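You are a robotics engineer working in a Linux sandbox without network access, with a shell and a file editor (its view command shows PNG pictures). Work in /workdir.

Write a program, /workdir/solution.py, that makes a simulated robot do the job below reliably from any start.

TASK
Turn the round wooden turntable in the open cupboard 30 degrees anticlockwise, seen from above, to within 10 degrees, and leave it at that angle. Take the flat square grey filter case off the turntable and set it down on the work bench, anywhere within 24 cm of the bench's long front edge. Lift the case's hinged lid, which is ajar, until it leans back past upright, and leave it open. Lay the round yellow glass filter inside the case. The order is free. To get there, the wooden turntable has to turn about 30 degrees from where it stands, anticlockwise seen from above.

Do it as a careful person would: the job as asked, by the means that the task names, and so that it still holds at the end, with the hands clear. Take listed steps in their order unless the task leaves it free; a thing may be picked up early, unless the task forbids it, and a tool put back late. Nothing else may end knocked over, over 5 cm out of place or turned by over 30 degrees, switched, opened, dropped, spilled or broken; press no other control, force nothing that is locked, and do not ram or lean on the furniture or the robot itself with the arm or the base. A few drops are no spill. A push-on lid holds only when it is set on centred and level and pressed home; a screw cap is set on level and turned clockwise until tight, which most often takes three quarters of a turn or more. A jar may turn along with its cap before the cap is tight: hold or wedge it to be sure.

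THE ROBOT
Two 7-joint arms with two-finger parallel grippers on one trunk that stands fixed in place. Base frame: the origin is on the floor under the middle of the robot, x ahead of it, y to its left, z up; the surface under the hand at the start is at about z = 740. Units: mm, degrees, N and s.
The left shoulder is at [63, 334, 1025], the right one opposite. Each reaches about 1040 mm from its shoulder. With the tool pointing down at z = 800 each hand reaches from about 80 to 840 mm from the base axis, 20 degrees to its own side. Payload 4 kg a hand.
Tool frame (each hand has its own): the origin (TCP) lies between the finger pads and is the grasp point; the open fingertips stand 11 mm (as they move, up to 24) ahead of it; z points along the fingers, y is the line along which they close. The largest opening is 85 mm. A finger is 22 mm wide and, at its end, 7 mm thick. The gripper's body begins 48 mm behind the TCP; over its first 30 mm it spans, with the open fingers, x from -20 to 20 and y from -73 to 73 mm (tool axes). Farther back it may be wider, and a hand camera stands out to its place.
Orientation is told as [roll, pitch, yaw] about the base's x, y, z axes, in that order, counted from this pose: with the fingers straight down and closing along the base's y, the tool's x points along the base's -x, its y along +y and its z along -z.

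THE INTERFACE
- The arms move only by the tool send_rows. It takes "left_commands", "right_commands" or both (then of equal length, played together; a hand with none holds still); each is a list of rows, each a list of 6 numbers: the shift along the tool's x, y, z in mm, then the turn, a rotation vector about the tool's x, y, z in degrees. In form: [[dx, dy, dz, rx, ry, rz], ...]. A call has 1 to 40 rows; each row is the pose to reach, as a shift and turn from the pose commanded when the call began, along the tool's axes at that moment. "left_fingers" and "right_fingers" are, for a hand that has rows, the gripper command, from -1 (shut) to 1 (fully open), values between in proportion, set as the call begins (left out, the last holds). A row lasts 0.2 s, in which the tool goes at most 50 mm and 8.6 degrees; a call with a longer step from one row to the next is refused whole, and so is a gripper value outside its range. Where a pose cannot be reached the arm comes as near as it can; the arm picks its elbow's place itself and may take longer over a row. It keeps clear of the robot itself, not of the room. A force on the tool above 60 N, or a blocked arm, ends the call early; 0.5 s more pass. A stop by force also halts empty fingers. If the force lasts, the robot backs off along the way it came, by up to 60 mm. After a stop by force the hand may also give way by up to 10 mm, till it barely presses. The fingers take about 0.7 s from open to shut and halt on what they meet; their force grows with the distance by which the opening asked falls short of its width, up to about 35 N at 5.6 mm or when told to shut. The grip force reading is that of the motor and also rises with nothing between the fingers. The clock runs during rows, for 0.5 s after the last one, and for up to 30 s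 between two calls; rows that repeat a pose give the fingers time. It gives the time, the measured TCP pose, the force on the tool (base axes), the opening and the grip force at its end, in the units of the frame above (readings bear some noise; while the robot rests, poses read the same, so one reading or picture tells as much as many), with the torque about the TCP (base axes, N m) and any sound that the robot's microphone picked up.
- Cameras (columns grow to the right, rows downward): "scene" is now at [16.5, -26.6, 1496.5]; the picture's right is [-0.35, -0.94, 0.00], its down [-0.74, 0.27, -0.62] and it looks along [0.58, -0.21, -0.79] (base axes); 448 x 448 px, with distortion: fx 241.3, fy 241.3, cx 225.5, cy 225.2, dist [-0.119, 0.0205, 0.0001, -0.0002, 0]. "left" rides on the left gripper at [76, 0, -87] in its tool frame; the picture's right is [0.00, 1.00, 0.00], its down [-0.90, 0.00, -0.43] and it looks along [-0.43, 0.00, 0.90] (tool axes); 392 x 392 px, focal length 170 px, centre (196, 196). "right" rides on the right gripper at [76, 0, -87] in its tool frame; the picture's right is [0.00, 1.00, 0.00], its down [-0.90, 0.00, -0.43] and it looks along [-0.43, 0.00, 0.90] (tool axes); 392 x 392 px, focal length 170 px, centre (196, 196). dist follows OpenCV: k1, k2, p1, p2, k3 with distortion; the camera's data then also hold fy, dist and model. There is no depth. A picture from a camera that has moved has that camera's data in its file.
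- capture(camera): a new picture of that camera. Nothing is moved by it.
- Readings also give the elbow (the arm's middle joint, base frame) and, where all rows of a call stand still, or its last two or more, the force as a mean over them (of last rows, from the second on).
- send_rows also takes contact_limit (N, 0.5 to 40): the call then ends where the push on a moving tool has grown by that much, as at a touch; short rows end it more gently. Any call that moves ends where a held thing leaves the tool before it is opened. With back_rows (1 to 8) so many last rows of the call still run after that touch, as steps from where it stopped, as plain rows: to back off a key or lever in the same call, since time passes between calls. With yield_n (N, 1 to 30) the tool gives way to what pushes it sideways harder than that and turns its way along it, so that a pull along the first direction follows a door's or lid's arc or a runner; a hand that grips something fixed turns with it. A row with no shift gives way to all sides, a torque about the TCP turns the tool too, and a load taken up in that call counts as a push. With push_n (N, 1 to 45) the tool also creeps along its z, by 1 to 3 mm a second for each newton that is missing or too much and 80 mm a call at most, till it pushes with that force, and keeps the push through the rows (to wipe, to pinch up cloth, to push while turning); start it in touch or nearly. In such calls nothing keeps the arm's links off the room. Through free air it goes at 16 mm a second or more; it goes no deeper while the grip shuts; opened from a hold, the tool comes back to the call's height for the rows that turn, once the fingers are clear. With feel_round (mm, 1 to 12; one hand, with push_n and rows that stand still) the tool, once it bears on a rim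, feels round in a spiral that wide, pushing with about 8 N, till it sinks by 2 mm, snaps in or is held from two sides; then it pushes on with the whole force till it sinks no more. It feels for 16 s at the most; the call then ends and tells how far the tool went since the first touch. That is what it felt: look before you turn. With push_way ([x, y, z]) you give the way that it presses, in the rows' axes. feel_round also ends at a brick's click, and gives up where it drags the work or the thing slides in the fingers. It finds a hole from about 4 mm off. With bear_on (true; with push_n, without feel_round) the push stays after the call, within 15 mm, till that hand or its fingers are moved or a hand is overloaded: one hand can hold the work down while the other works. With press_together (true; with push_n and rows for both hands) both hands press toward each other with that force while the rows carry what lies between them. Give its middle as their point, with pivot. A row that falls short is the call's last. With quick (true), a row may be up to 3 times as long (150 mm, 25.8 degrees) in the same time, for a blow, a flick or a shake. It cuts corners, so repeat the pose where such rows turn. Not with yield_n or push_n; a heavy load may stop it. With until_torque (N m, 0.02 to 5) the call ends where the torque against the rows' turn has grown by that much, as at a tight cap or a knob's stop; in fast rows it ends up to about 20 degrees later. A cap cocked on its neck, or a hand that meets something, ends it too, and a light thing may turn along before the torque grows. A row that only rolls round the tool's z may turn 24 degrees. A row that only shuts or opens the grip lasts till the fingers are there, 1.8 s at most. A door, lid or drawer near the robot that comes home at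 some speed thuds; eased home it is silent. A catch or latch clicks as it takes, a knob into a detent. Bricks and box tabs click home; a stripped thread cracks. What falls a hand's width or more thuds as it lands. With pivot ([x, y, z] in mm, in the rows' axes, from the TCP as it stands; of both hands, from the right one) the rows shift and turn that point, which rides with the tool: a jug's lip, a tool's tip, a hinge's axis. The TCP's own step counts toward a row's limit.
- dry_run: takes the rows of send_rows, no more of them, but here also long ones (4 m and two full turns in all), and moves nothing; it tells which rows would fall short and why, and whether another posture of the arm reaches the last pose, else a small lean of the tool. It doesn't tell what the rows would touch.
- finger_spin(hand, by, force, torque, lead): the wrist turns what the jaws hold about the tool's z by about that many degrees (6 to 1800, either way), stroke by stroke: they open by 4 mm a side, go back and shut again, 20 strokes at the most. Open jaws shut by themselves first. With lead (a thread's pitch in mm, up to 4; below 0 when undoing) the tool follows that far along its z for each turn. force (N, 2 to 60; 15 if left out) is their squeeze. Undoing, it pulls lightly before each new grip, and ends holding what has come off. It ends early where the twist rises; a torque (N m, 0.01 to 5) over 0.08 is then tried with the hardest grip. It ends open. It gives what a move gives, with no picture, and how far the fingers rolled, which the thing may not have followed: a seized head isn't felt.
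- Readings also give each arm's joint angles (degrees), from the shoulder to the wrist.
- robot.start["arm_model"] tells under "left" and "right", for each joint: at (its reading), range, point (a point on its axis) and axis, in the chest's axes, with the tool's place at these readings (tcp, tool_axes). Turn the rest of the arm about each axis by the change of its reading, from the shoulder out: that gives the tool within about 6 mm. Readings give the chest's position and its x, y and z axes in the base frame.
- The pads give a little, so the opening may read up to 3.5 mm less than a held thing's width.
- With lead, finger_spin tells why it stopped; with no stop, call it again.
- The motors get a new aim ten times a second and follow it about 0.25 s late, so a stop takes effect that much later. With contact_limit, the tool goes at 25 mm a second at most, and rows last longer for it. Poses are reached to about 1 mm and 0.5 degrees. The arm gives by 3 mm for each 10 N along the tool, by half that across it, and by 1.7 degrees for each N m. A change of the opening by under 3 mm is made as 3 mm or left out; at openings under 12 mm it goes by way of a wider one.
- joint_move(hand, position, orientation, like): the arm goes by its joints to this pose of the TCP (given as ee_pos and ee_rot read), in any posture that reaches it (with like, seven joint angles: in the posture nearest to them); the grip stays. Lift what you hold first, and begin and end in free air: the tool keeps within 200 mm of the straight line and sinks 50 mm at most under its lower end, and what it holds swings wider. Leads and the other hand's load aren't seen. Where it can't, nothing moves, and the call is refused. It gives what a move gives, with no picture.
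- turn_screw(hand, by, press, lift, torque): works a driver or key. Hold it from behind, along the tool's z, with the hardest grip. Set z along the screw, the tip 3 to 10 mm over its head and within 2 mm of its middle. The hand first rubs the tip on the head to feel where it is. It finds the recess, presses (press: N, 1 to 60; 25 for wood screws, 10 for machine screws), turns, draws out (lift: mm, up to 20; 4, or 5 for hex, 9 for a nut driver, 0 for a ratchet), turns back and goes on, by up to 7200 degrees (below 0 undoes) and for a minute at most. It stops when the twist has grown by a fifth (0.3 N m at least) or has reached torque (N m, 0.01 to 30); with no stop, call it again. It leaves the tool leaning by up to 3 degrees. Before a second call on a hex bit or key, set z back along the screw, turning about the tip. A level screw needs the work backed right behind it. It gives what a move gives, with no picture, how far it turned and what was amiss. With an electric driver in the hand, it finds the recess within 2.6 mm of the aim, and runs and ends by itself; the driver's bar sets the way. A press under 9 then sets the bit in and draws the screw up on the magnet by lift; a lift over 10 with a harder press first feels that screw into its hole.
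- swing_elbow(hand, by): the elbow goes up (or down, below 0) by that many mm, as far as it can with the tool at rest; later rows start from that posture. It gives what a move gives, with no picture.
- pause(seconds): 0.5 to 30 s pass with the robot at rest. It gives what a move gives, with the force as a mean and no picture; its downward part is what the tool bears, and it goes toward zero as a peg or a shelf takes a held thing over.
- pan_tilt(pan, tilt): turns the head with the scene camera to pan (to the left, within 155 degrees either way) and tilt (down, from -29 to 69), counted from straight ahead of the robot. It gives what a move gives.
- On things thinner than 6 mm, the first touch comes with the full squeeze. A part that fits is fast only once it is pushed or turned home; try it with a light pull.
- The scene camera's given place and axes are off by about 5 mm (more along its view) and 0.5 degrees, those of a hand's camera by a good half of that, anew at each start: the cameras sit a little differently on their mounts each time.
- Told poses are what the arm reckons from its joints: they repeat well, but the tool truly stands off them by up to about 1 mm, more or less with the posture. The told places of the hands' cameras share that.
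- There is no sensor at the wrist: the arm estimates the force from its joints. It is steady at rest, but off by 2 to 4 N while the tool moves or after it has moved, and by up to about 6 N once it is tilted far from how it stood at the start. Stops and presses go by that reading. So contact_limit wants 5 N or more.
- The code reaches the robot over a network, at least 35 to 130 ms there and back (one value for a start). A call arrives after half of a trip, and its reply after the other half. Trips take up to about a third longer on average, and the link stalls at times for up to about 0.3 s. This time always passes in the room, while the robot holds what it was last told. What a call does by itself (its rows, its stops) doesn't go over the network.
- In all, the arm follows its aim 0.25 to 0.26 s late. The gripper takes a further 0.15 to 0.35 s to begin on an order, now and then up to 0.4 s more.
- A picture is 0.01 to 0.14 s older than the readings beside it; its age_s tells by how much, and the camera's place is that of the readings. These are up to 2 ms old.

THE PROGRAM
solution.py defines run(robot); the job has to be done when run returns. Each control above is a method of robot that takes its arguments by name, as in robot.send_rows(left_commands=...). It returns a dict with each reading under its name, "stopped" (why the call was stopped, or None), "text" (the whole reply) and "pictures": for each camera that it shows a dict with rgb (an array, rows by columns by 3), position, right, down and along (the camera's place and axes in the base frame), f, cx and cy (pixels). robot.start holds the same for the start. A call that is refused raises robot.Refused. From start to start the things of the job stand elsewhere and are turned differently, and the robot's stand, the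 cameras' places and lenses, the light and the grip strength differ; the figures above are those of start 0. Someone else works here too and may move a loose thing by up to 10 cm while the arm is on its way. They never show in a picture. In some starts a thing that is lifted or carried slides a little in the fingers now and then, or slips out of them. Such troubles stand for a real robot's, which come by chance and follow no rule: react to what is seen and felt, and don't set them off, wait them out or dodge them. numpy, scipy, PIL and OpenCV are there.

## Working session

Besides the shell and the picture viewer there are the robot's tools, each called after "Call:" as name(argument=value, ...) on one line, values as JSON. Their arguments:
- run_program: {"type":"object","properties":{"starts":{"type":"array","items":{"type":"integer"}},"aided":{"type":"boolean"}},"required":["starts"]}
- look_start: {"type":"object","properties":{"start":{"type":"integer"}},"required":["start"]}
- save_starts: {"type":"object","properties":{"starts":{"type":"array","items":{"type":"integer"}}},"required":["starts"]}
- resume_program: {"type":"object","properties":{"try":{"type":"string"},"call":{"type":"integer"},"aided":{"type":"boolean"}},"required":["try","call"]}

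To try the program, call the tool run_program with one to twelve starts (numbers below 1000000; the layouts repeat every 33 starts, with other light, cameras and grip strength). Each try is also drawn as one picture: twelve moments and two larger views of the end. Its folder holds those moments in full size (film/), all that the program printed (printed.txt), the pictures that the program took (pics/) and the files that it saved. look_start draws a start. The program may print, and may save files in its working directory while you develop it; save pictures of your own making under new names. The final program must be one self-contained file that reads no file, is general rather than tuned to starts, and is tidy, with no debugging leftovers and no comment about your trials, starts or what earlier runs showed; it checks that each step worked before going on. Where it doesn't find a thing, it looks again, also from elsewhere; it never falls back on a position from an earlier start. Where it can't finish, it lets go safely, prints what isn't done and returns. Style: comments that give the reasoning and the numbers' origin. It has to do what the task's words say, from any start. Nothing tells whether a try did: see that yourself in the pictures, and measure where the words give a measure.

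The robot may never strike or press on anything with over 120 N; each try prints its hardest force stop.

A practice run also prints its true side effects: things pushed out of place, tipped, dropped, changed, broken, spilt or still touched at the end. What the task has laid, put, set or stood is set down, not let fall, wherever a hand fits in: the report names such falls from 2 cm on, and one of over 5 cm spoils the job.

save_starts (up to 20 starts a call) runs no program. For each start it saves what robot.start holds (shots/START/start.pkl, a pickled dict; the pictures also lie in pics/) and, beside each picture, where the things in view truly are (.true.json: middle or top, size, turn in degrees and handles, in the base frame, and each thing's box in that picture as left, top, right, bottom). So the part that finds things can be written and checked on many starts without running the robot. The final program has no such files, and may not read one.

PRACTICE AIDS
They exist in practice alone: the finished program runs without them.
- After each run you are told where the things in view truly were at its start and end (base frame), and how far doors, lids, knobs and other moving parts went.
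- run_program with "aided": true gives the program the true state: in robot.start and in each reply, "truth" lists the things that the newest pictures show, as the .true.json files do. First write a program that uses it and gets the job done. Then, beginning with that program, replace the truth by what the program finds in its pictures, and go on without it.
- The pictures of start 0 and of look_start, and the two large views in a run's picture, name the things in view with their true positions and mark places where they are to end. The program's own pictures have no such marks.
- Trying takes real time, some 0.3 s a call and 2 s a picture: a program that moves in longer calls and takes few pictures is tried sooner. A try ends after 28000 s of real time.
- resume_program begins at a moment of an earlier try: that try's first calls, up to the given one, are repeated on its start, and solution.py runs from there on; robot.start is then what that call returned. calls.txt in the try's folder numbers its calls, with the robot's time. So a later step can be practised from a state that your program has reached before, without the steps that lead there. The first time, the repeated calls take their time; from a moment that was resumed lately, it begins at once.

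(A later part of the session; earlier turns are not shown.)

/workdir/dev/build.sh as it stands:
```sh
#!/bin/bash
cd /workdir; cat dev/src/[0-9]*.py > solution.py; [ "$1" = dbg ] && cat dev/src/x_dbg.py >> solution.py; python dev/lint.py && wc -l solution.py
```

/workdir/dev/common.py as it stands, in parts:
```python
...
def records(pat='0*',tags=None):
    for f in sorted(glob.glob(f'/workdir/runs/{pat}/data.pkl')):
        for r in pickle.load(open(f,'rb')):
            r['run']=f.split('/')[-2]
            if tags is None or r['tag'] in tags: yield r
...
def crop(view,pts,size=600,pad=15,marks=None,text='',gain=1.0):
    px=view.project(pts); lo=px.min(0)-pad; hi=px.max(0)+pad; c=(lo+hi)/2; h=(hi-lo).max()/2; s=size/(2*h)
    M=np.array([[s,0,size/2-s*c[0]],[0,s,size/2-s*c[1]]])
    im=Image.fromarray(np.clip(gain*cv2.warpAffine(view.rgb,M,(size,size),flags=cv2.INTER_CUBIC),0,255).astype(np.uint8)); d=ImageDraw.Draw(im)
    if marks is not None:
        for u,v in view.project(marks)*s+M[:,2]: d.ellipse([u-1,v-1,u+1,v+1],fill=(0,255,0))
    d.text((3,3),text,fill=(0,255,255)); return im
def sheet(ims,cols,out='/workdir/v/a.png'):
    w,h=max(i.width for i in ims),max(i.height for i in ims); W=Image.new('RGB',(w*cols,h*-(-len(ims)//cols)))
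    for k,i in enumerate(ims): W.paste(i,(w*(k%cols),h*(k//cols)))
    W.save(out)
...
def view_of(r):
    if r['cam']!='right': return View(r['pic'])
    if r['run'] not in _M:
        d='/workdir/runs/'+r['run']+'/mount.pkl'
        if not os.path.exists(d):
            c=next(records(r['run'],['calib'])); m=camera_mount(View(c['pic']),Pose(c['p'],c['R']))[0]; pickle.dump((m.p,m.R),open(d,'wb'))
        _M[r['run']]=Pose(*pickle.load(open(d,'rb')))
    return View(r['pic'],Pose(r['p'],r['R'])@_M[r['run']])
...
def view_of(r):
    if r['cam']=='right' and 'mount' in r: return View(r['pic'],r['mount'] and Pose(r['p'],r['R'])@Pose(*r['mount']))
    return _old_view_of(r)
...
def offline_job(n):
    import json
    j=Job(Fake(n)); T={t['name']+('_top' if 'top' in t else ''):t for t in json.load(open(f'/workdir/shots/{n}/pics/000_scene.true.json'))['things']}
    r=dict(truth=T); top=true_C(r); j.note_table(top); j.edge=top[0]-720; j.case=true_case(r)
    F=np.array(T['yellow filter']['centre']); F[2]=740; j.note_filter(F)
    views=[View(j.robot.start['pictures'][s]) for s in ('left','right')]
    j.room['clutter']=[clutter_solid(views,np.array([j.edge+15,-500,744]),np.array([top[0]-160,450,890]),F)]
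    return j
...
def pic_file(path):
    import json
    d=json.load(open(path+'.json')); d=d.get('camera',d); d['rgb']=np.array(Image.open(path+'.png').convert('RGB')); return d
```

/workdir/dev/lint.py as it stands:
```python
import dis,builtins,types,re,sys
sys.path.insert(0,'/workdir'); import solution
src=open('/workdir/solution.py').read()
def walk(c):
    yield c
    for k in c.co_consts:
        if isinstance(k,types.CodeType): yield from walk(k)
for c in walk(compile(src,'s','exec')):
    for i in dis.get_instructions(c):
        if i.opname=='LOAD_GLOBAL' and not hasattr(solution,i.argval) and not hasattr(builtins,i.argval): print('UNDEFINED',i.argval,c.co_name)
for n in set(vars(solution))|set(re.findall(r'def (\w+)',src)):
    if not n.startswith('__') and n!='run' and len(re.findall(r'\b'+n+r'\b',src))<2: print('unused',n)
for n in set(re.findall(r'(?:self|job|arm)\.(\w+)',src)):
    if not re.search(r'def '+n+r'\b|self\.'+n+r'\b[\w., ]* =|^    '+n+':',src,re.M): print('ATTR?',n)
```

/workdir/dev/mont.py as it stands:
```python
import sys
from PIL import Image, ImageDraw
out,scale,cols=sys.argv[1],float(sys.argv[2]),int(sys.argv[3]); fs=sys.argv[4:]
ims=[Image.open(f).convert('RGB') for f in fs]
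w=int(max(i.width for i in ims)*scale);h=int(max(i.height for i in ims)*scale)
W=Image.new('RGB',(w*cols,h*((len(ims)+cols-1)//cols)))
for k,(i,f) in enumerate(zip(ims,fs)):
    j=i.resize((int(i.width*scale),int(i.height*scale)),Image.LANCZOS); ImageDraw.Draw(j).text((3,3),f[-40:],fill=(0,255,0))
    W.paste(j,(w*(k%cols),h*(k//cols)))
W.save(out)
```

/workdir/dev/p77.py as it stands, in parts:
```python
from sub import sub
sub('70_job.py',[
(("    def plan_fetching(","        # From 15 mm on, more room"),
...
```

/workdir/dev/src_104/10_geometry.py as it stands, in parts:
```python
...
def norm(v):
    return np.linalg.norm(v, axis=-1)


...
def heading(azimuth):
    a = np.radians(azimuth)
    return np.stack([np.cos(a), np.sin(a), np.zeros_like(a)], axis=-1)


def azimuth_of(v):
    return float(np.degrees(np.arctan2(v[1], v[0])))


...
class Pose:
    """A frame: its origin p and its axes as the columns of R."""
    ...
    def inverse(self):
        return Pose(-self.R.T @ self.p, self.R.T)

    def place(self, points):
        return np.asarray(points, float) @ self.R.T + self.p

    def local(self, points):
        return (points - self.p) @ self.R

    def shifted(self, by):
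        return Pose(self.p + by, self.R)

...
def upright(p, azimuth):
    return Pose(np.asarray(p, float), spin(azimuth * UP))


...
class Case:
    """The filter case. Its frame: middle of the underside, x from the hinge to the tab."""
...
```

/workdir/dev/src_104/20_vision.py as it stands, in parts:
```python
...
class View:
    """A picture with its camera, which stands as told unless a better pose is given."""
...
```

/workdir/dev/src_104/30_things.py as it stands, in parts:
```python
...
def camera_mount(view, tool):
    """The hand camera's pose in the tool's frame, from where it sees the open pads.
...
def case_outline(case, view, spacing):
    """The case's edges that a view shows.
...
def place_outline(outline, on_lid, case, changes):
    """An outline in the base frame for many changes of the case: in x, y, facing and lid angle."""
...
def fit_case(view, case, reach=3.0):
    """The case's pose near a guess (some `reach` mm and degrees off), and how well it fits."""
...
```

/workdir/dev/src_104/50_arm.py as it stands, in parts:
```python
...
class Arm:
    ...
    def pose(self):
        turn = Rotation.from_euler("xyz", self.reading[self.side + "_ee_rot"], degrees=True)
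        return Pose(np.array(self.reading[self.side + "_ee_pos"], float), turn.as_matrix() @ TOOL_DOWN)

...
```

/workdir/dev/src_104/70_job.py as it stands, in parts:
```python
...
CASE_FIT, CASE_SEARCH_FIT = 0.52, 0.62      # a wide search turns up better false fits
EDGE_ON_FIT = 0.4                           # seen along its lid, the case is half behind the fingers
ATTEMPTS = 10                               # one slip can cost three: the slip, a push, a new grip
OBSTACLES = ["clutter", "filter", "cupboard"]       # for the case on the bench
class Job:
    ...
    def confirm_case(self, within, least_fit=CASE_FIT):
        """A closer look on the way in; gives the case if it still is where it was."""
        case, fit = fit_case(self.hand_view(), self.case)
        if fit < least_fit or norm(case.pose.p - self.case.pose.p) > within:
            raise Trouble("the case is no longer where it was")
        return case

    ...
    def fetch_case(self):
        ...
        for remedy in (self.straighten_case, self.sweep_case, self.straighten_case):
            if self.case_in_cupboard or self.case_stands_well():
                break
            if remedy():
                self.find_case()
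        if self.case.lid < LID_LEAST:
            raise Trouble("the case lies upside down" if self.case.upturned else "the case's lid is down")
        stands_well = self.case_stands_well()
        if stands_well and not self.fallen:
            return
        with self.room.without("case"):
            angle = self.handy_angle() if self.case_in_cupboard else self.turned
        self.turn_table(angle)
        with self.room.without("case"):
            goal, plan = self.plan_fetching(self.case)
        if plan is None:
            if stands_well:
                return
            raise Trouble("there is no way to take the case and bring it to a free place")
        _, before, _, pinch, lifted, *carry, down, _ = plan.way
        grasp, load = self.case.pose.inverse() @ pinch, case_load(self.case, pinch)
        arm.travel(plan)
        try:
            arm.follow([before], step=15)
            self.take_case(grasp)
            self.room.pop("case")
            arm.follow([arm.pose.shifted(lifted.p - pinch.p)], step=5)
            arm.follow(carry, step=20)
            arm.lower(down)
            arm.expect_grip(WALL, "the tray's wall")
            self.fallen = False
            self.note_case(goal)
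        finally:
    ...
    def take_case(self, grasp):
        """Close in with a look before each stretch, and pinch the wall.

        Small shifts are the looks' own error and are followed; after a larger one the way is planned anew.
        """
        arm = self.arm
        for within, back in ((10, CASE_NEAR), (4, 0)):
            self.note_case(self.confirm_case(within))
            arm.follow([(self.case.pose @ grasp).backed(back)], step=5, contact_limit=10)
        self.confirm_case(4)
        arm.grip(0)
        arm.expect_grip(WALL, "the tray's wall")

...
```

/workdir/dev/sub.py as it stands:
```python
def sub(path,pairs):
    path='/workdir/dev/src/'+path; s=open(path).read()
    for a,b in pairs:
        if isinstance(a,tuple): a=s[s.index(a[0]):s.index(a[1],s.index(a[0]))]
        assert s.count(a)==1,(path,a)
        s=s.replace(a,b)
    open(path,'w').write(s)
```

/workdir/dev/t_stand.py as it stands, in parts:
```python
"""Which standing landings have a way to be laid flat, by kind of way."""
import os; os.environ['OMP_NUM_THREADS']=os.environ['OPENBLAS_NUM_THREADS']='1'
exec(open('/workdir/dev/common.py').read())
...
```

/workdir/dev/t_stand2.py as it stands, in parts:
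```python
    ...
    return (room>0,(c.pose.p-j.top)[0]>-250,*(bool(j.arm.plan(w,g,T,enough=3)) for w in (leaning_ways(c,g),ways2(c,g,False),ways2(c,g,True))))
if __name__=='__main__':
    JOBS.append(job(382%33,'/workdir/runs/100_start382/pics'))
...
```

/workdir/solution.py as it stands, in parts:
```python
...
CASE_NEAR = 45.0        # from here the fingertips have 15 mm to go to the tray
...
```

View /workdir/runs/104_start388/film.png

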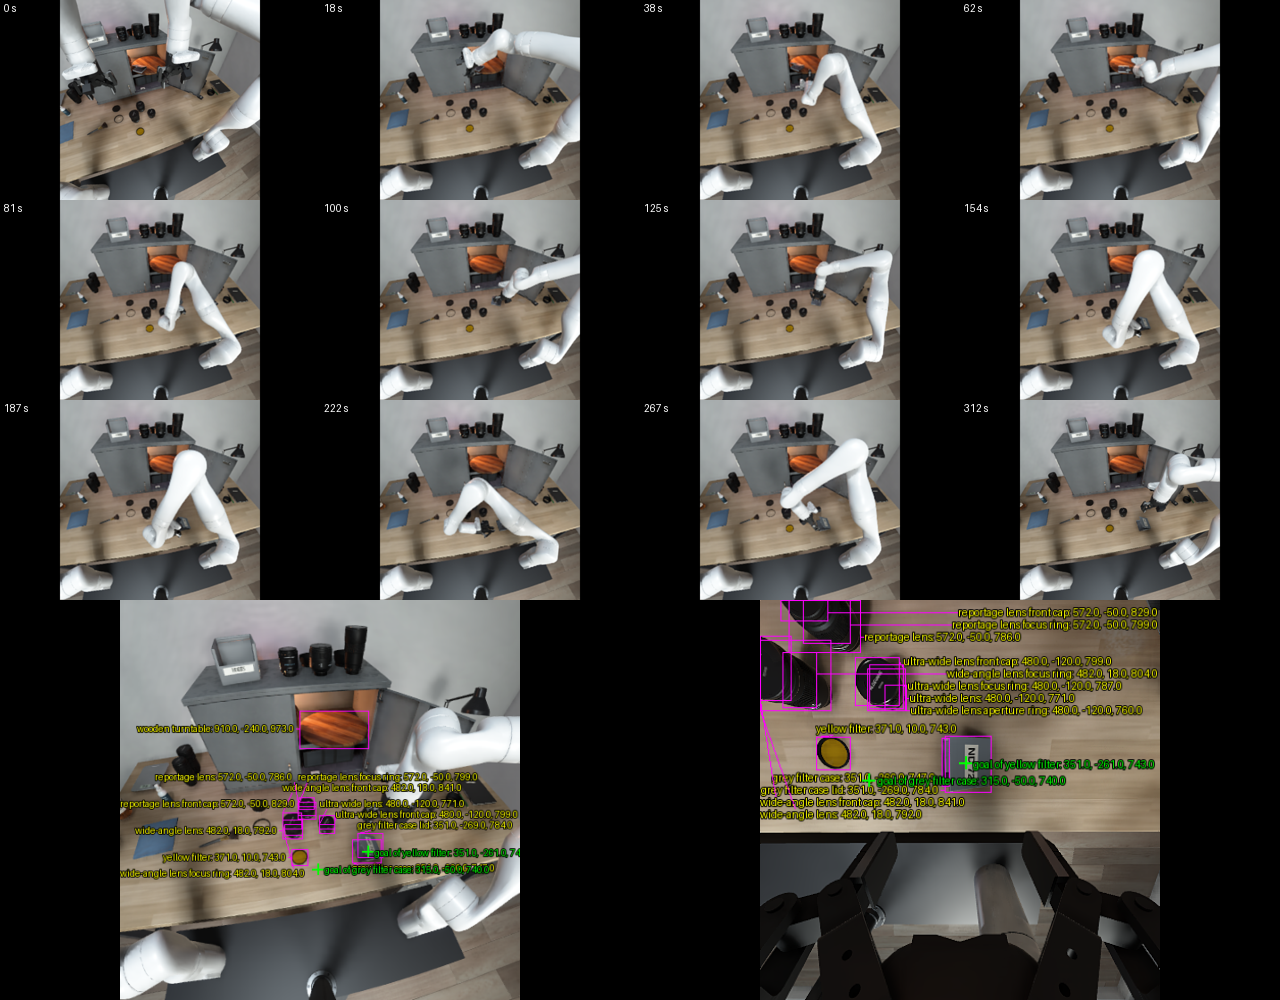

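Call:
save_starts(starts=[388,389,391])

```text
shots/388: start.pkl, pics/000_scene.true.json, pics/000_right.true.json, pics/000_left.true.json
shots/389: start.pkl, pics/000_scene.true.json, pics/000_right.true.json, pics/000_left.true.json
shots/391: start.pkl, pics/000_scene.true.json, pics/000_right.true.json, pics/000_left.true.json
```

```bash
cd /workdir && cat > dev/t_388.py <<'EOF'
exec(open('/workdir/dev/common.py').read())
j=offline_job(388); P='/workdir/runs/104_start388/pics'
v0=View(j.robot.start['pictures']['right']); mount=camera_mount(v0,j.arm.pose)[0]; told=j.arm.pose.inverse()@v0.pose
true=Case(upright([351,-260,740],90),34.2); ims=[]
for n in '078 082 087 089 092 107 109 111 127 129 131 146 148 150'.split():
    pic=pic_file(f'{P}/{n}_right'); tool=View(pic).pose@told.inverse(); v=View(pic,tool@mount)
    c,fit=fit_case(v,true); print(n,tool.p,c.pose.p,round(c.facing,1),round(c.lid,1),round(fit,2))
    o,l,w=case_outline(c,v,5.); pts=place_outline(o,l,c,np.zeros((1,4)))[0][0]
    if n in '087 089 092 131'.split(): ims.append(crop(v,np.array([v.pose.place([x,x,170]) for x in (-190,190)]),500,0,pts,n,1.3))
sheet(ims,4)
EOF
python dev/t_388.py
```

```text
078 [ 303.1  -190.41  944.94] [ 353.25 -262.95  740.  ] 89.4 33.7 0.74
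082 [ 293.93 -176.03  830.  ] [ 353.8  -264.43  740.  ] 88.8 33.3 0.72
087 [ 309.48 -147.91  788.37] [ 352.54 -262.75  740.  ] 88.8 35.0 0.89
089 [ 308.75 -187.14  788.59] [ 350.99 -260.51  740.  ] 89.3 36.1 0.6
092 [ 306.25 -224.65  766.82] [ 351.   -265.49  740.  ] 89.7 32.4 0.49
107 [ 310.34 -148.84  788.89] [ 351.58 -262.75  740.  ] 88.9 35.1 0.82
109 [ 306.88 -187.4   788.23] [ 352.69 -261.09  740.  ] 88.8 35.7 0.61
111 [ 308.17 -224.82  766.65] [ 350.93 -267.66  740.  ] 89.9 31.9 0.51
127 [ 310.08 -149.72  788.55] [ 352.62 -264.3   740.  ] 89.9 35.0 0.82
129 [ 309.2  -189.04  787.5 ] [ 351.2  -261.17  740.  ] 88.5 35.8 0.61
131 [ 307.37 -225.82  767.26] [ 352.87 -265.56  740.  ] 87.9 33.4 0.49
146 [ 309.76 -150.32  788.91] [ 351.79 -264.29  740.  ] 89.1 34.9 0.76
148 [ 308.4  -188.5   787.87] [ 351.27 -261.28  740.  ] 88.7 35.8 0.58
150 [ 308.2  -226.17  766.93] [ 350.85 -267.47  740.  ] 89.8 32.0 0.49
```

View /workdir/v/a.png

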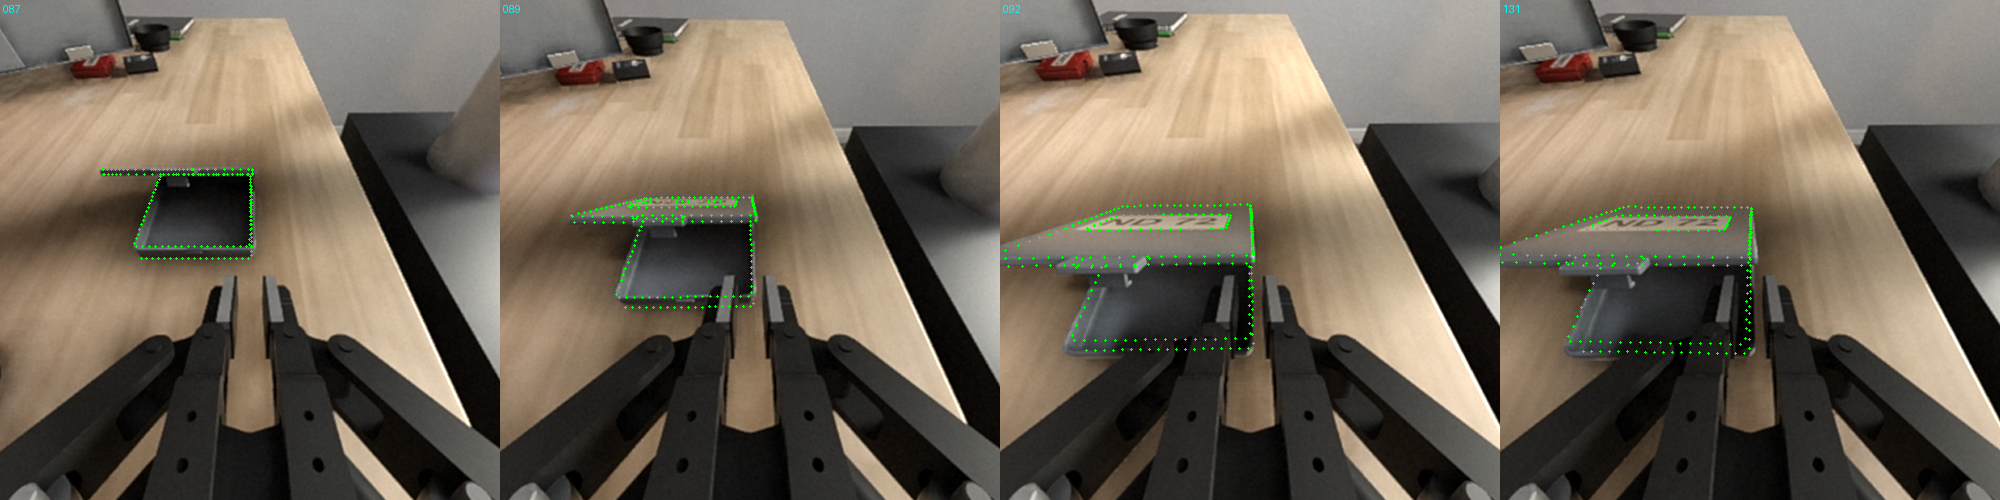

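```bash
cd /workdir && cat > dev/t_last.py <<'EOF'
"""The last look before the pinch: fit and shift for the true place, and for a case that is really elsewhere."""
import os; os.environ['OMP_NUM_THREADS']=os.environ['OPENBLAS_NUM_THREADS']='1'
exec(open('/workdir/dev/common.py').read())
from multiprocessing import Pool
import collections
S=[]; tags=collections.Counter()
for pat in ('05*','06*','07*','08*','09*','10*'):
    R=list(records(pat))
    for a,b in zip(R,R[1:]):
        if 'take_case' in b['tag'] and 'take_case' in a['tag'] and a['run']==b['run'] and 30<norm(a['p']-b['p'])<55 and b['p'][2]<a['p'][2]-12: S.append((a,b))
def one(i):
    a,b=S[i]; va,vb=view_of(a),view_of(b); rg=np.random.default_rng(i)
    tool=Pose(b['p'],b['R']); z=983 if b['p'][2]>900 else 740; az=azimuth_of(tool.R[:,2]); best=None
    for turn,side in ((180,1),(180,-1),(90,1),(-90,-1)):
        for lid in (25,34):
            g=Case(upright([*(tool.p+40*heading(az)+side*45.5*heading(az+90))[:2],z],az+turn),lid); r=fit_case(va,g)
            if best is None or r[1]>best[1]: best=r
    c=best[0]; d,f=fit_case(vb,c); sh=upright([0,0,0],az).local(d.pose.p-c.pose.p)[:2]; false=[]
    for _ in range(8):
        g=replace(c,pose=c.pose.shifted(rg.uniform(14,90)*heading(rg.uniform(0,360)))); e,ff=fit_case(vb,g); false.append((ff,norm(e.pose.p-g.pose.p)))
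    return b['run'],z,c.lid,best[1],f,*sh,false
if __name__=='__main__':
    print(len(S))
    with Pool(2) as p: L=p.map(one,range(len(S))[-110:],1)
    L=[r for r in L if r[3]>.55]; A=np.array([r[1:7] for r in L]); print(len(L))
    for z in (983,740):
        B=A[A[:,0]==z]; print(z,len(B),'fit',np.percentile(B[:,3],[0,10,50]),'along',np.percentile(B[:,4],[0,10,50,90,100]),'across',np.percentile(B[:,5],[0,10,50,90,100]))
    for r in L:
        if r[1]==740: print(r[0],np.round(r[2:7],2))
    F=np.array([f for r in L for f in r[7]])
    for fit,w in ((.52,4),(.45,8),(.4,8),(.4,10)): print('false accepted',fit,w,((F[:,0]>fit)&(F[:,1]<w)).mean().round(3))
EOF
time python dev/t_last.py
```

```text
5
5
983 2 fit [0.67 0.67 0.68] along [0.27 0.29 0.38 0.47 0.49] across [0.53 0.53 0.54 0.55 0.55]
740 3 fit [0.62 0.63 0.63] along [-3.12 -2.54 -0.19  0.11  0.18] across [-1.44 -1.2  -0.25  0.17  0.27]
062_start294 [34.06  0.68  0.63 -0.19  0.27]
068_start294 [30.43  0.65  0.66  0.18 -0.25]
103_start382 [31.3   0.64  0.62 -3.12 -1.44]
false accepted 0.52 4 0.0
false accepted 0.45 8 0.0
false accepted 0.4 8 0.0
false accepted 0.4 10 0.0
real	0m13.289s
user	0m21.720s
sys	0m0.154s
```

```bash
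cd /workdir && for s in 389 391; do ls runs/104_start$s/pics | grep png | tr '\n' ' '; echo; done; python dev/mont.py v/m.png 0.65 7 $(ls runs/104_start388/pics/*_right.png | sed -n 7,13p) $(ls runs/104_start389/pics/*_right.png | sed -n 7,13p) $(ls runs/104_start391/pics/*_right.png | sed -n 7,27p)
```

```text
000_left.png 000_right.png 000_scene.png 004_right.png 007_scene.png 014_right.png 031_right.png 037_right.png 040_right.png 042_right.png 052_right.png 057_right.png 064_right.png 069_right.png 072_right.png 074_right.png 086_right.png 091_right.png 096_right.png 106_right.png 108_right.png 123_right.png 128_right.png 129_right.png 131_scene.png 136_right.png 139_right.png 141_right.png 145_right.png 154_right.png 155_right.png 
000_left.png 000_right.png 000_scene.png 004_right.png 007_scene.png 014_right.png 030_right.png 035_right.png 038_right.png 040_right.png 053_right.png 057_right.png 062_right.png 074_right.png 078_right.png 083_right.png 085_right.png 088_right.png 095_right.png 098_right.png 103_right.png 105_right.png 107_right.png 118_right.png 121_right.png 126_right.png 128_right.png 130_right.png 140_right.png 145_right.png 149_right.png 154_right.png 156_right.png 168_right.png 169_right.png 170_right.png 172_scene.png 175_right.png 177_right.png 179_right.png 181_right.png 186_right.png 195_right.png 196_right.png 
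```

View /workdir/v/m.png

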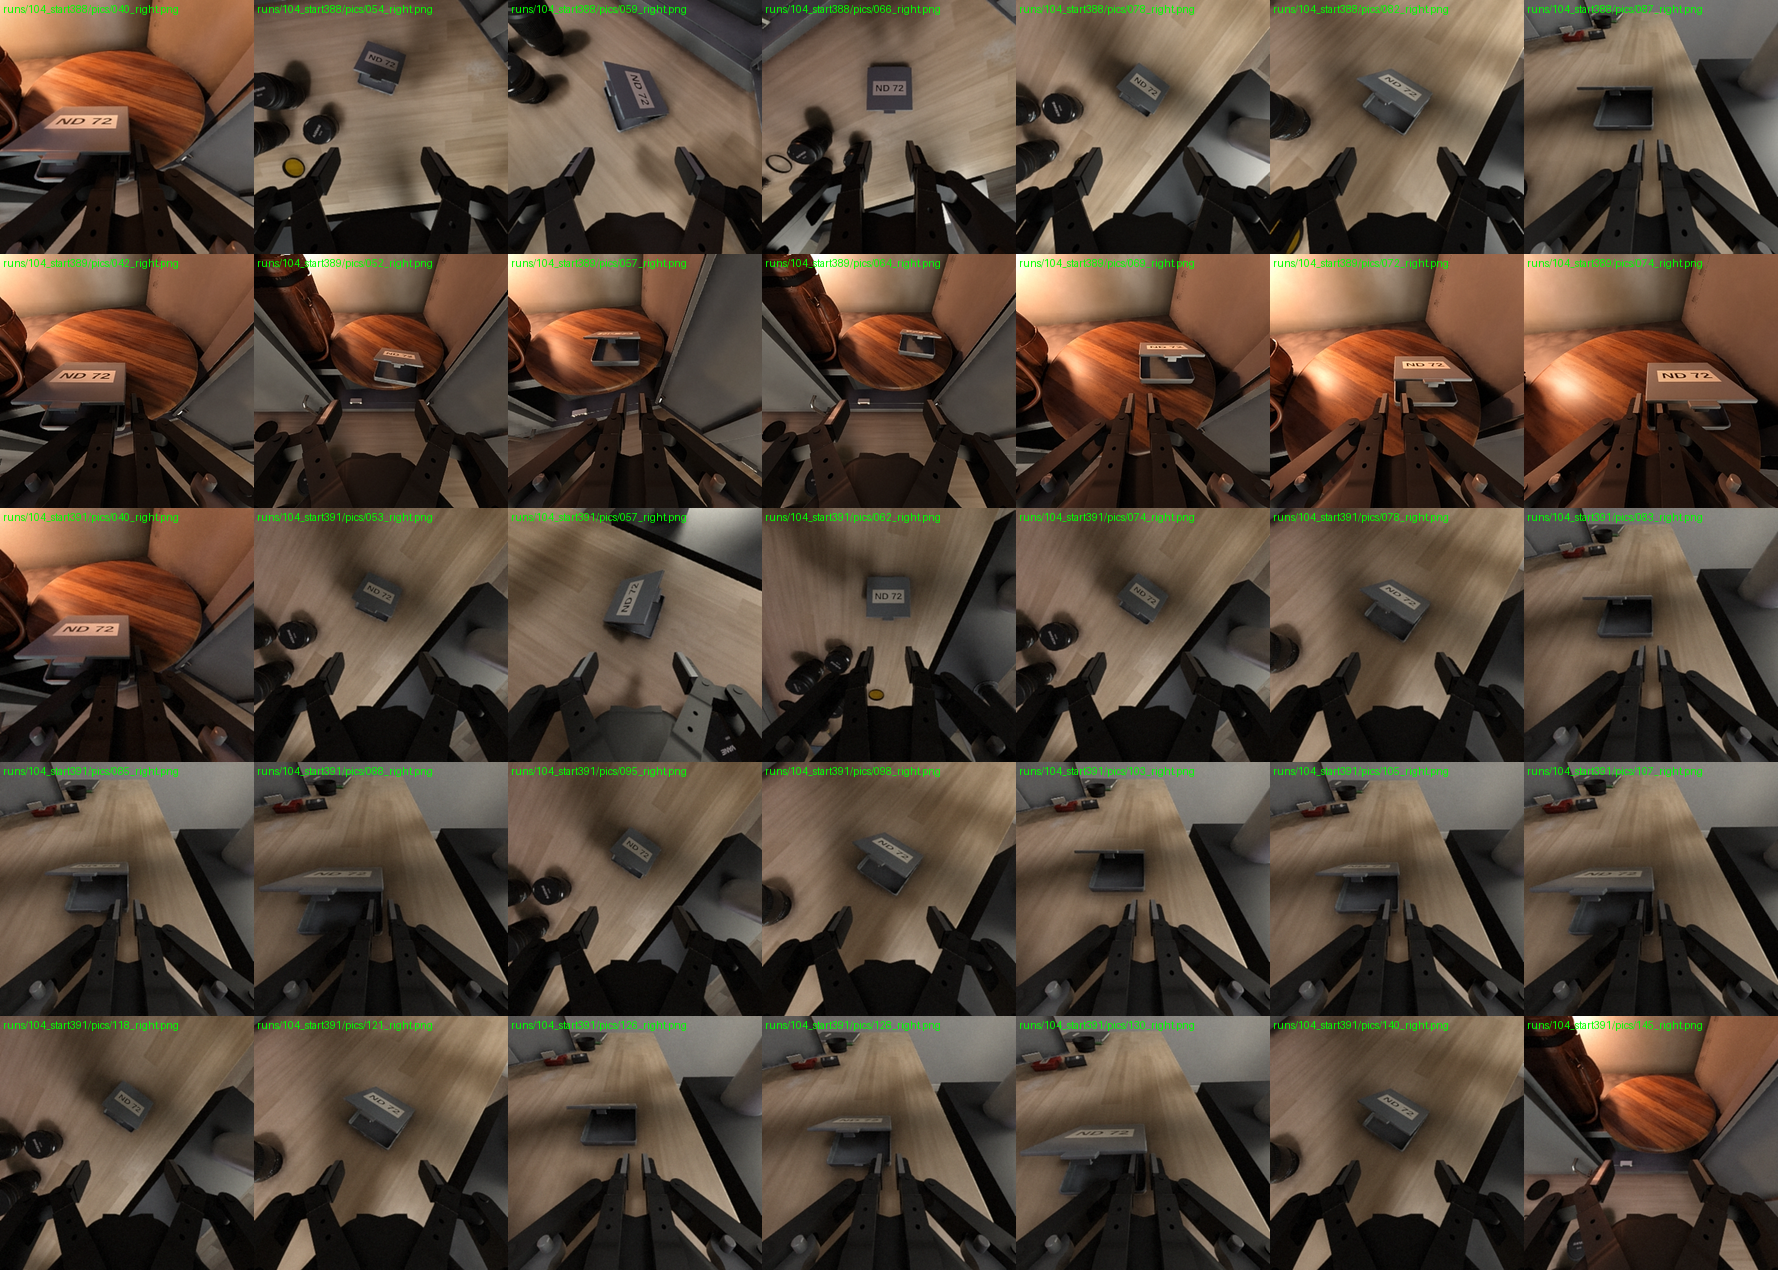

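```bash
cd /workdir && cat > dev/t_last.py <<'EOF'
"""The last look before the pinch: fit and shift for the true place, and for a case that is really elsewhere."""
import os; os.environ['OMP_NUM_THREADS']=os.environ['OPENBLAS_NUM_THREADS']='1'
exec(open('/workdir/dev/common.py').read())
from multiprocessing import Pool
import json
j=offline_job(388); told=j.arm.pose.inverse()@View(j.robot.start['pictures']['right']).pose
def tool_of(f): return View(pic_file(f)).pose@told.inverse()
def run(d):
    F=[f[:-4] for f in sorted(glob.glob(d+'/pics/*_right.png'))]
    if not F or not F[0].endswith('000_right'): return []
    T=[tool_of(f) for f in F]; mount=max((camera_mount(View(pic_file(F[k])),T[k]) for k in (0,1)),key=itemgetter(1))[0]; out=[]; rg=np.random.default_rng(0)
    for k in range(1,len(F)):
        tool=T[k]; back=tool.local(T[k-1].p)
        if abs(tool.R[2,2]+np.sin(np.radians(29)))>.03 or norm(back-[0,0,-45])>6: continue
        va,vb=(View(pic_file(F[m]),T[m]@mount) for m in (k-1,k))
        z=983 if tool.p[2]>900 else 740; az=azimuth_of(tool.R[:,2]); best=None
        for turn,side in ((180,1),(180,-1),(90,1),(-90,-1),(90,-1),(-90,1)):
            for lid in (25,34):
                r=fit_case(va,Case(upright([*(tool.p+35*heading(az)+side*45.5*heading(az+90))[:2],z],az+turn),lid))
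                if best is None or r[1]>best[1]: best=r
        c=best[0]; e,f=fit_case(vb,c); sh=upright([0,0,0],az).local(e.pose.p-c.pose.p)[:2]; false=[]
        for _ in range(6):
            s=rg.uniform(14,90); g=replace(c,pose=c.pose.shifted(s*heading(rg.uniform(0,360)))); e,ff=fit_case(vb,g); false.append((ff,norm(e.pose.p-g.pose.p),s))
        out.append((F[k].split('runs/')[1],z,c.lid,best[1],f,*sh,false))
    return out
if __name__=='__main__':
    D=[d for p in ('080','093','100','104') for d in sorted(glob.glob(f'/workdir/runs/{p}_*'))]
    with Pool(2) as p: L=sum(p.map(run,D,1),[])
    print(len(L)); L=[r for r in L if r[3]>.55]; A=np.array([r[1:7] for r in L]); print(len(L))
    for z in (983,740):
        B=A[A[:,0]==z]; print(z,len(B),'near fit',np.percentile(B[:,2],[0,10,50]),'fit',np.percentile(B[:,3],[0,10,50]),'along',np.percentile(B[:,4],[0,10,50,90,100]),'across',np.percentile(B[:,5],[0,10,50,90,100]))
    for r in L:
        if r[1]==740 or r[4]<.58 or abs(r[5])>2.5: print(r[0],r[1],np.round(r[2:7],2))
    F=np.array([f for r in L for f in r[7]]); print(len(F),'false fits that stay within 8 mm',np.percentile(F[F[:,1]<8,0],[50,90,99,100]))
    for fit,w in ((.52,4),(.45,8),(.4,8),(.4,10)): print('false accepted',fit,w,F[(F[:,0]>fit)&(F[:,1]<w)].round(2).tolist())
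EOF
time python dev/t_last.py
```

```text
49
49
983 38 near fit [0.63 0.75 0.78] fit [0.59 0.64 0.7 ] along [-1.37 -0.61  0.02  1.36  3.13] across [-0.41 -0.3   0.32  0.83  1.96]
740 11 near fit [0.56 0.58 0.62] fit [0.48 0.49 0.51] along [-1.21 -1.13  3.92  5.59  6.62] across [-1.74 -1.68 -0.03  1.02  1.29]
093_start365/pics/094_right 740 [30.83  0.72  0.7  -0.25  1.29]
093_start365/pics/120_right 740 [33.77  0.67  0.64 -1.21  1.02]
093_start366/pics/105_right 740 [35.81  0.62  0.53  3.92  0.95]
104_start388/pics/040_right 983 [25.61  0.63  0.59  3.13  1.96]
104_start388/pics/092_right 740 [36.07  0.6   0.49  4.97  0.17]
104_start388/pics/111_right 740 [35.66  0.61  0.51  6.62 -1.65]
104_start388/pics/131_right 740 [35.69  0.62  0.48  5.54 -1.68]
104_start388/pics/150_right 740 [35.64  0.64  0.49  5.59 -1.74]
104_start388/pics/169_right 740 [35.73  0.62  0.49  5.45 -1.36]
104_start391/pics/088_right 740 [36.25  0.56  0.51  3.92 -0.03]
104_start391/pics/107_right 740 [36.32  0.58  0.52  3.55  0.33]
104_start391/pics/130_right 740 [32.13  0.59  0.51 -1.13 -0.97]
294 false fits that stay within 8 mm [0.24 0.34 0.39 0.4 ]
false accepted 0.52 4 []
false accepted 0.45 8 []
false accepted 0.4 8 [[0.4, 3.35, 17.11]]
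false accepted 0.4 10 [[0.4, 3.35, 17.11]]
real	2m33.877s
user	4m59.157s
sys	0m2.108s
```

```bash
cd /workdir/dev && cat > p79.py <<'EOF'
from sub import sub
sub('70_job.py',[
("""EDGE_ON_FIT = 0.4                           # seen along its lid, the case is half behind the fingers
""","""EDGE_ON_FIT, PINCH_FIT = 0.4, 0.44          # at its lid or at its wall, the fingers hide half the case
"""),
("""        if stands_well and not self.fallen:
            return
        with""","""        if stands_well:
            if not self.fallen:
                return
            self.fallen = False     # it gets one try at a proper setting down, and can do without
        with"""),
("for within, back in ((10, CASE_NEAR), (4, 0)):","for within, back in ((10, CASE_NEAR), (6, 0)):"),
("        self.confirm_case(4)\n","        self.confirm_case(8, PINCH_FIT)     # the lid fills this view, and a degree of it passes for 2 mm\n"),
])
EOF
python p79.py && cd .. && dev/build.sh && diff dev/final_candidate_9.py solution.py; cp solution.py dev/final_candidate_10.py; python dev/mkresume2.py 104_start388 388 400 -240
```

```text
ATTR? pop
ATTR? get
1807 solution.py
1123c1123
< EDGE_ON_FIT = 0.4                           # seen along its lid, the case is half behind the fingers
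---
> EDGE_ON_FIT, PINCH_FIT = 0.4, 0.44          # at its lid or at its wall, the fingers hide half the case
1570,1571c1570,1573
<         if stands_well and not self.fallen:
<             return
---
>         if stands_well:
>             if not self.fallen:
>                 return
>             self.fallen = False     # it gets one try at a proper setting down, and can do without
1608c1610
<         for within, back in ((10, CASE_NEAR), (4, 0)):
---
>         for within, back in ((10, CASE_NEAR), (6, 0)):
1611c1613
<         self.confirm_case(4)
---
>         self.confirm_case(8, PINCH_FIT)     # the lid fills this view, and a degree of it passes for 2 mm
ATTR? get
ATTR? pop
1863 solution.py
```

Call:
resume_program(try="104_start388", call=40)

```text
start 388: the program ran to its end; ended at 370 s after 96 calls; force stops 0; side effects: none; picture: runs/106_start388/film.png
truly, at the start (base frame, mm): wooden turntable middle [910.0, -240.0, 973.0], turned to -0.0 degrees (shut 0.0, open 360.0); grey filter case middle [834.0, -135.0, 990.0], turned -135.0 degrees; bench front strip top [315.0, -50.0, 740.0], turned -90.0 degrees; grey filter case lid middle [838.0, -138.0, 1020.0], turned to 24.6 degrees (shut 0.0, open 125.0); yellow filter middle [371.0, 10.0, 743.0], turned 104.0 degrees; grey filter case top [835.0, -135.0, 986.0], turned -135.0 degrees; wide-angle lens front cap middle [482.0, 18.0, 841.0], turned -70.0 degrees; wide-angle lens focus ring middle [482.0, 18.0, 804.0], turned to 0.0 degrees (shut 0.0, open 120.0); wide-angle lens middle [482.0, 18.0, 792.0], turned -70.0 degrees; ultra-wide lens front cap middle [480.0, -120.0, 799.0], turned -115.0 degrees
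truly, at the end (base frame, mm): wooden turntable middle [910.0, -240.0, 973.0], turned to 29.1 degrees (shut 0.0, open 360.0); grey filter case middle [360.0, -262.0, 747.0], turned 179.0 degrees; bench front strip top [315.0, -50.0, 740.0], turned -90.0 degrees; grey filter case lid middle [358.0, -336.0, 797.0], turned to 118.5 degrees (shut 0.0, open 125.0); yellow filter middle [361.0, -265.0, 747.0], turned -169.0 degrees; grey filter case top [360.0, -263.0, 743.0], turned 179.0 degrees; ultra-wide lens front cap middle [480.0, -120.0, 799.0], turned -115.0 degrees; ultra-wide lens focus ring middle [480.0, -120.0, 787.0], turned to 0.0 degrees (shut 0.0, open 120.0); ultra-wide lens middle [480.0, -120.0, 771.0], turned -115.0 degrees; ultra-wide lens aperture ring middle [480.0, -120.0, 760.0], turned to 0.0 degrees (shut 0.0, open 51.0); wide-angle lens front cap middle [482.0, 18.0, 841.0], turned -70.0 degrees; reportage lens front cap middle [572.0, -50.0, 829.0], turned -82.0 degrees; wide-angle lens focus ring middle [482.0, 18.0, 804.0], turned to 0.0 degrees (shut 0.0, open 120.0); wide-angle lens middle [482.0, 18.0, 792.0], turned -70.0 degrees; reportage lens focus ring middle [572.0, -50.0, 799.0], turned to 0.0 degrees (shut 0.0, open 120.0); reportage lens middle [572.0, -50.0, 786.0], turned -82.0 degrees
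truly, parts that move: wooden turntable turns from 0 (shut) to 360 (open) degrees: -0 at the start, -0 to 29.1 on the way, 29.1 at the end; grey filter case lid turns from 0 (shut) to 125 (open) degrees: 24.6 at the start, 24.6 to 118.9 on the way, 118.5 at the end; wide-angle lens focus ring turns from 0 (shut) to 120 (open) degrees: 0 at the start, 0 to 0 on the way, 0 at the end; cupboard wing latch turns from 0 (shut) to 90 (open) degrees: 90 at the start, 90 to 90 on the way, 90 at the end; right cupboard door turns from 0 (shut) to 128 (open) degrees: 128 at the start, 128 to 128 on the way, 128 at the end; ultra-wide lens focus ring turns from 0 (shut) to 120 (open) degrees: 0 at the start, 0 to 0 on the way, 0 at the end; portrait lens focus ring turns from 0 (shut) to 120 (open) degrees: 0 at the start, 0 to 0 on the way, 0 at the end; left cupboard door turns from 0 (shut) to 125 (open) degrees: 0 at the start, 0 to 0 on the way, 0 at the end
Done: turntable at 30 degrees, lid at 119 degrees.
```

```bash
cd /workdir && grep -n "fit_case\|lower\|PIC.*take_case" runs/106_start388/log.txt | cut -c1-140 | head -14; dev/build.sh && cmp solution.py dev/final_candidate_10.py && echo plain && cp -r dev/src dev/src_107
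```

```text
35:  [112] fit_case Case([ 600.8 -278.   740. ] f154.5 l33.1) 0.92 
70:PIC 6 take_case/cc2/confirm_case/hand_view    
71:  [122] fit_case Case([ 358.1 -261.5  740. ] f89.7 l34.7) 0.88 
73:PIC 7 take_case/cc2/confirm_case/hand_view    
74:  [123] fit_case Case([ 356.6 -259.   740. ] f89.0 l35.6) 0.61 
76:PIC 8 take_case/cc2/confirm_case/hand_view    
77:  [123] fit_case Case([ 357. -263.  740.] f87.9 l33.3) 0.47 
82:  [123] lower 0.03 
104:  [133] fit_case Case([ 360.5 -263.3  740. ] f89.6 l33.7) 0.78 
107:  [134] fit_case Case([ 359.9 -261.1  740. ] f89.5 l35.3) 0.73 
172:  [148] lower 0.62 
ATTR? pop
ATTR? get
1807 solution.py
plain
```

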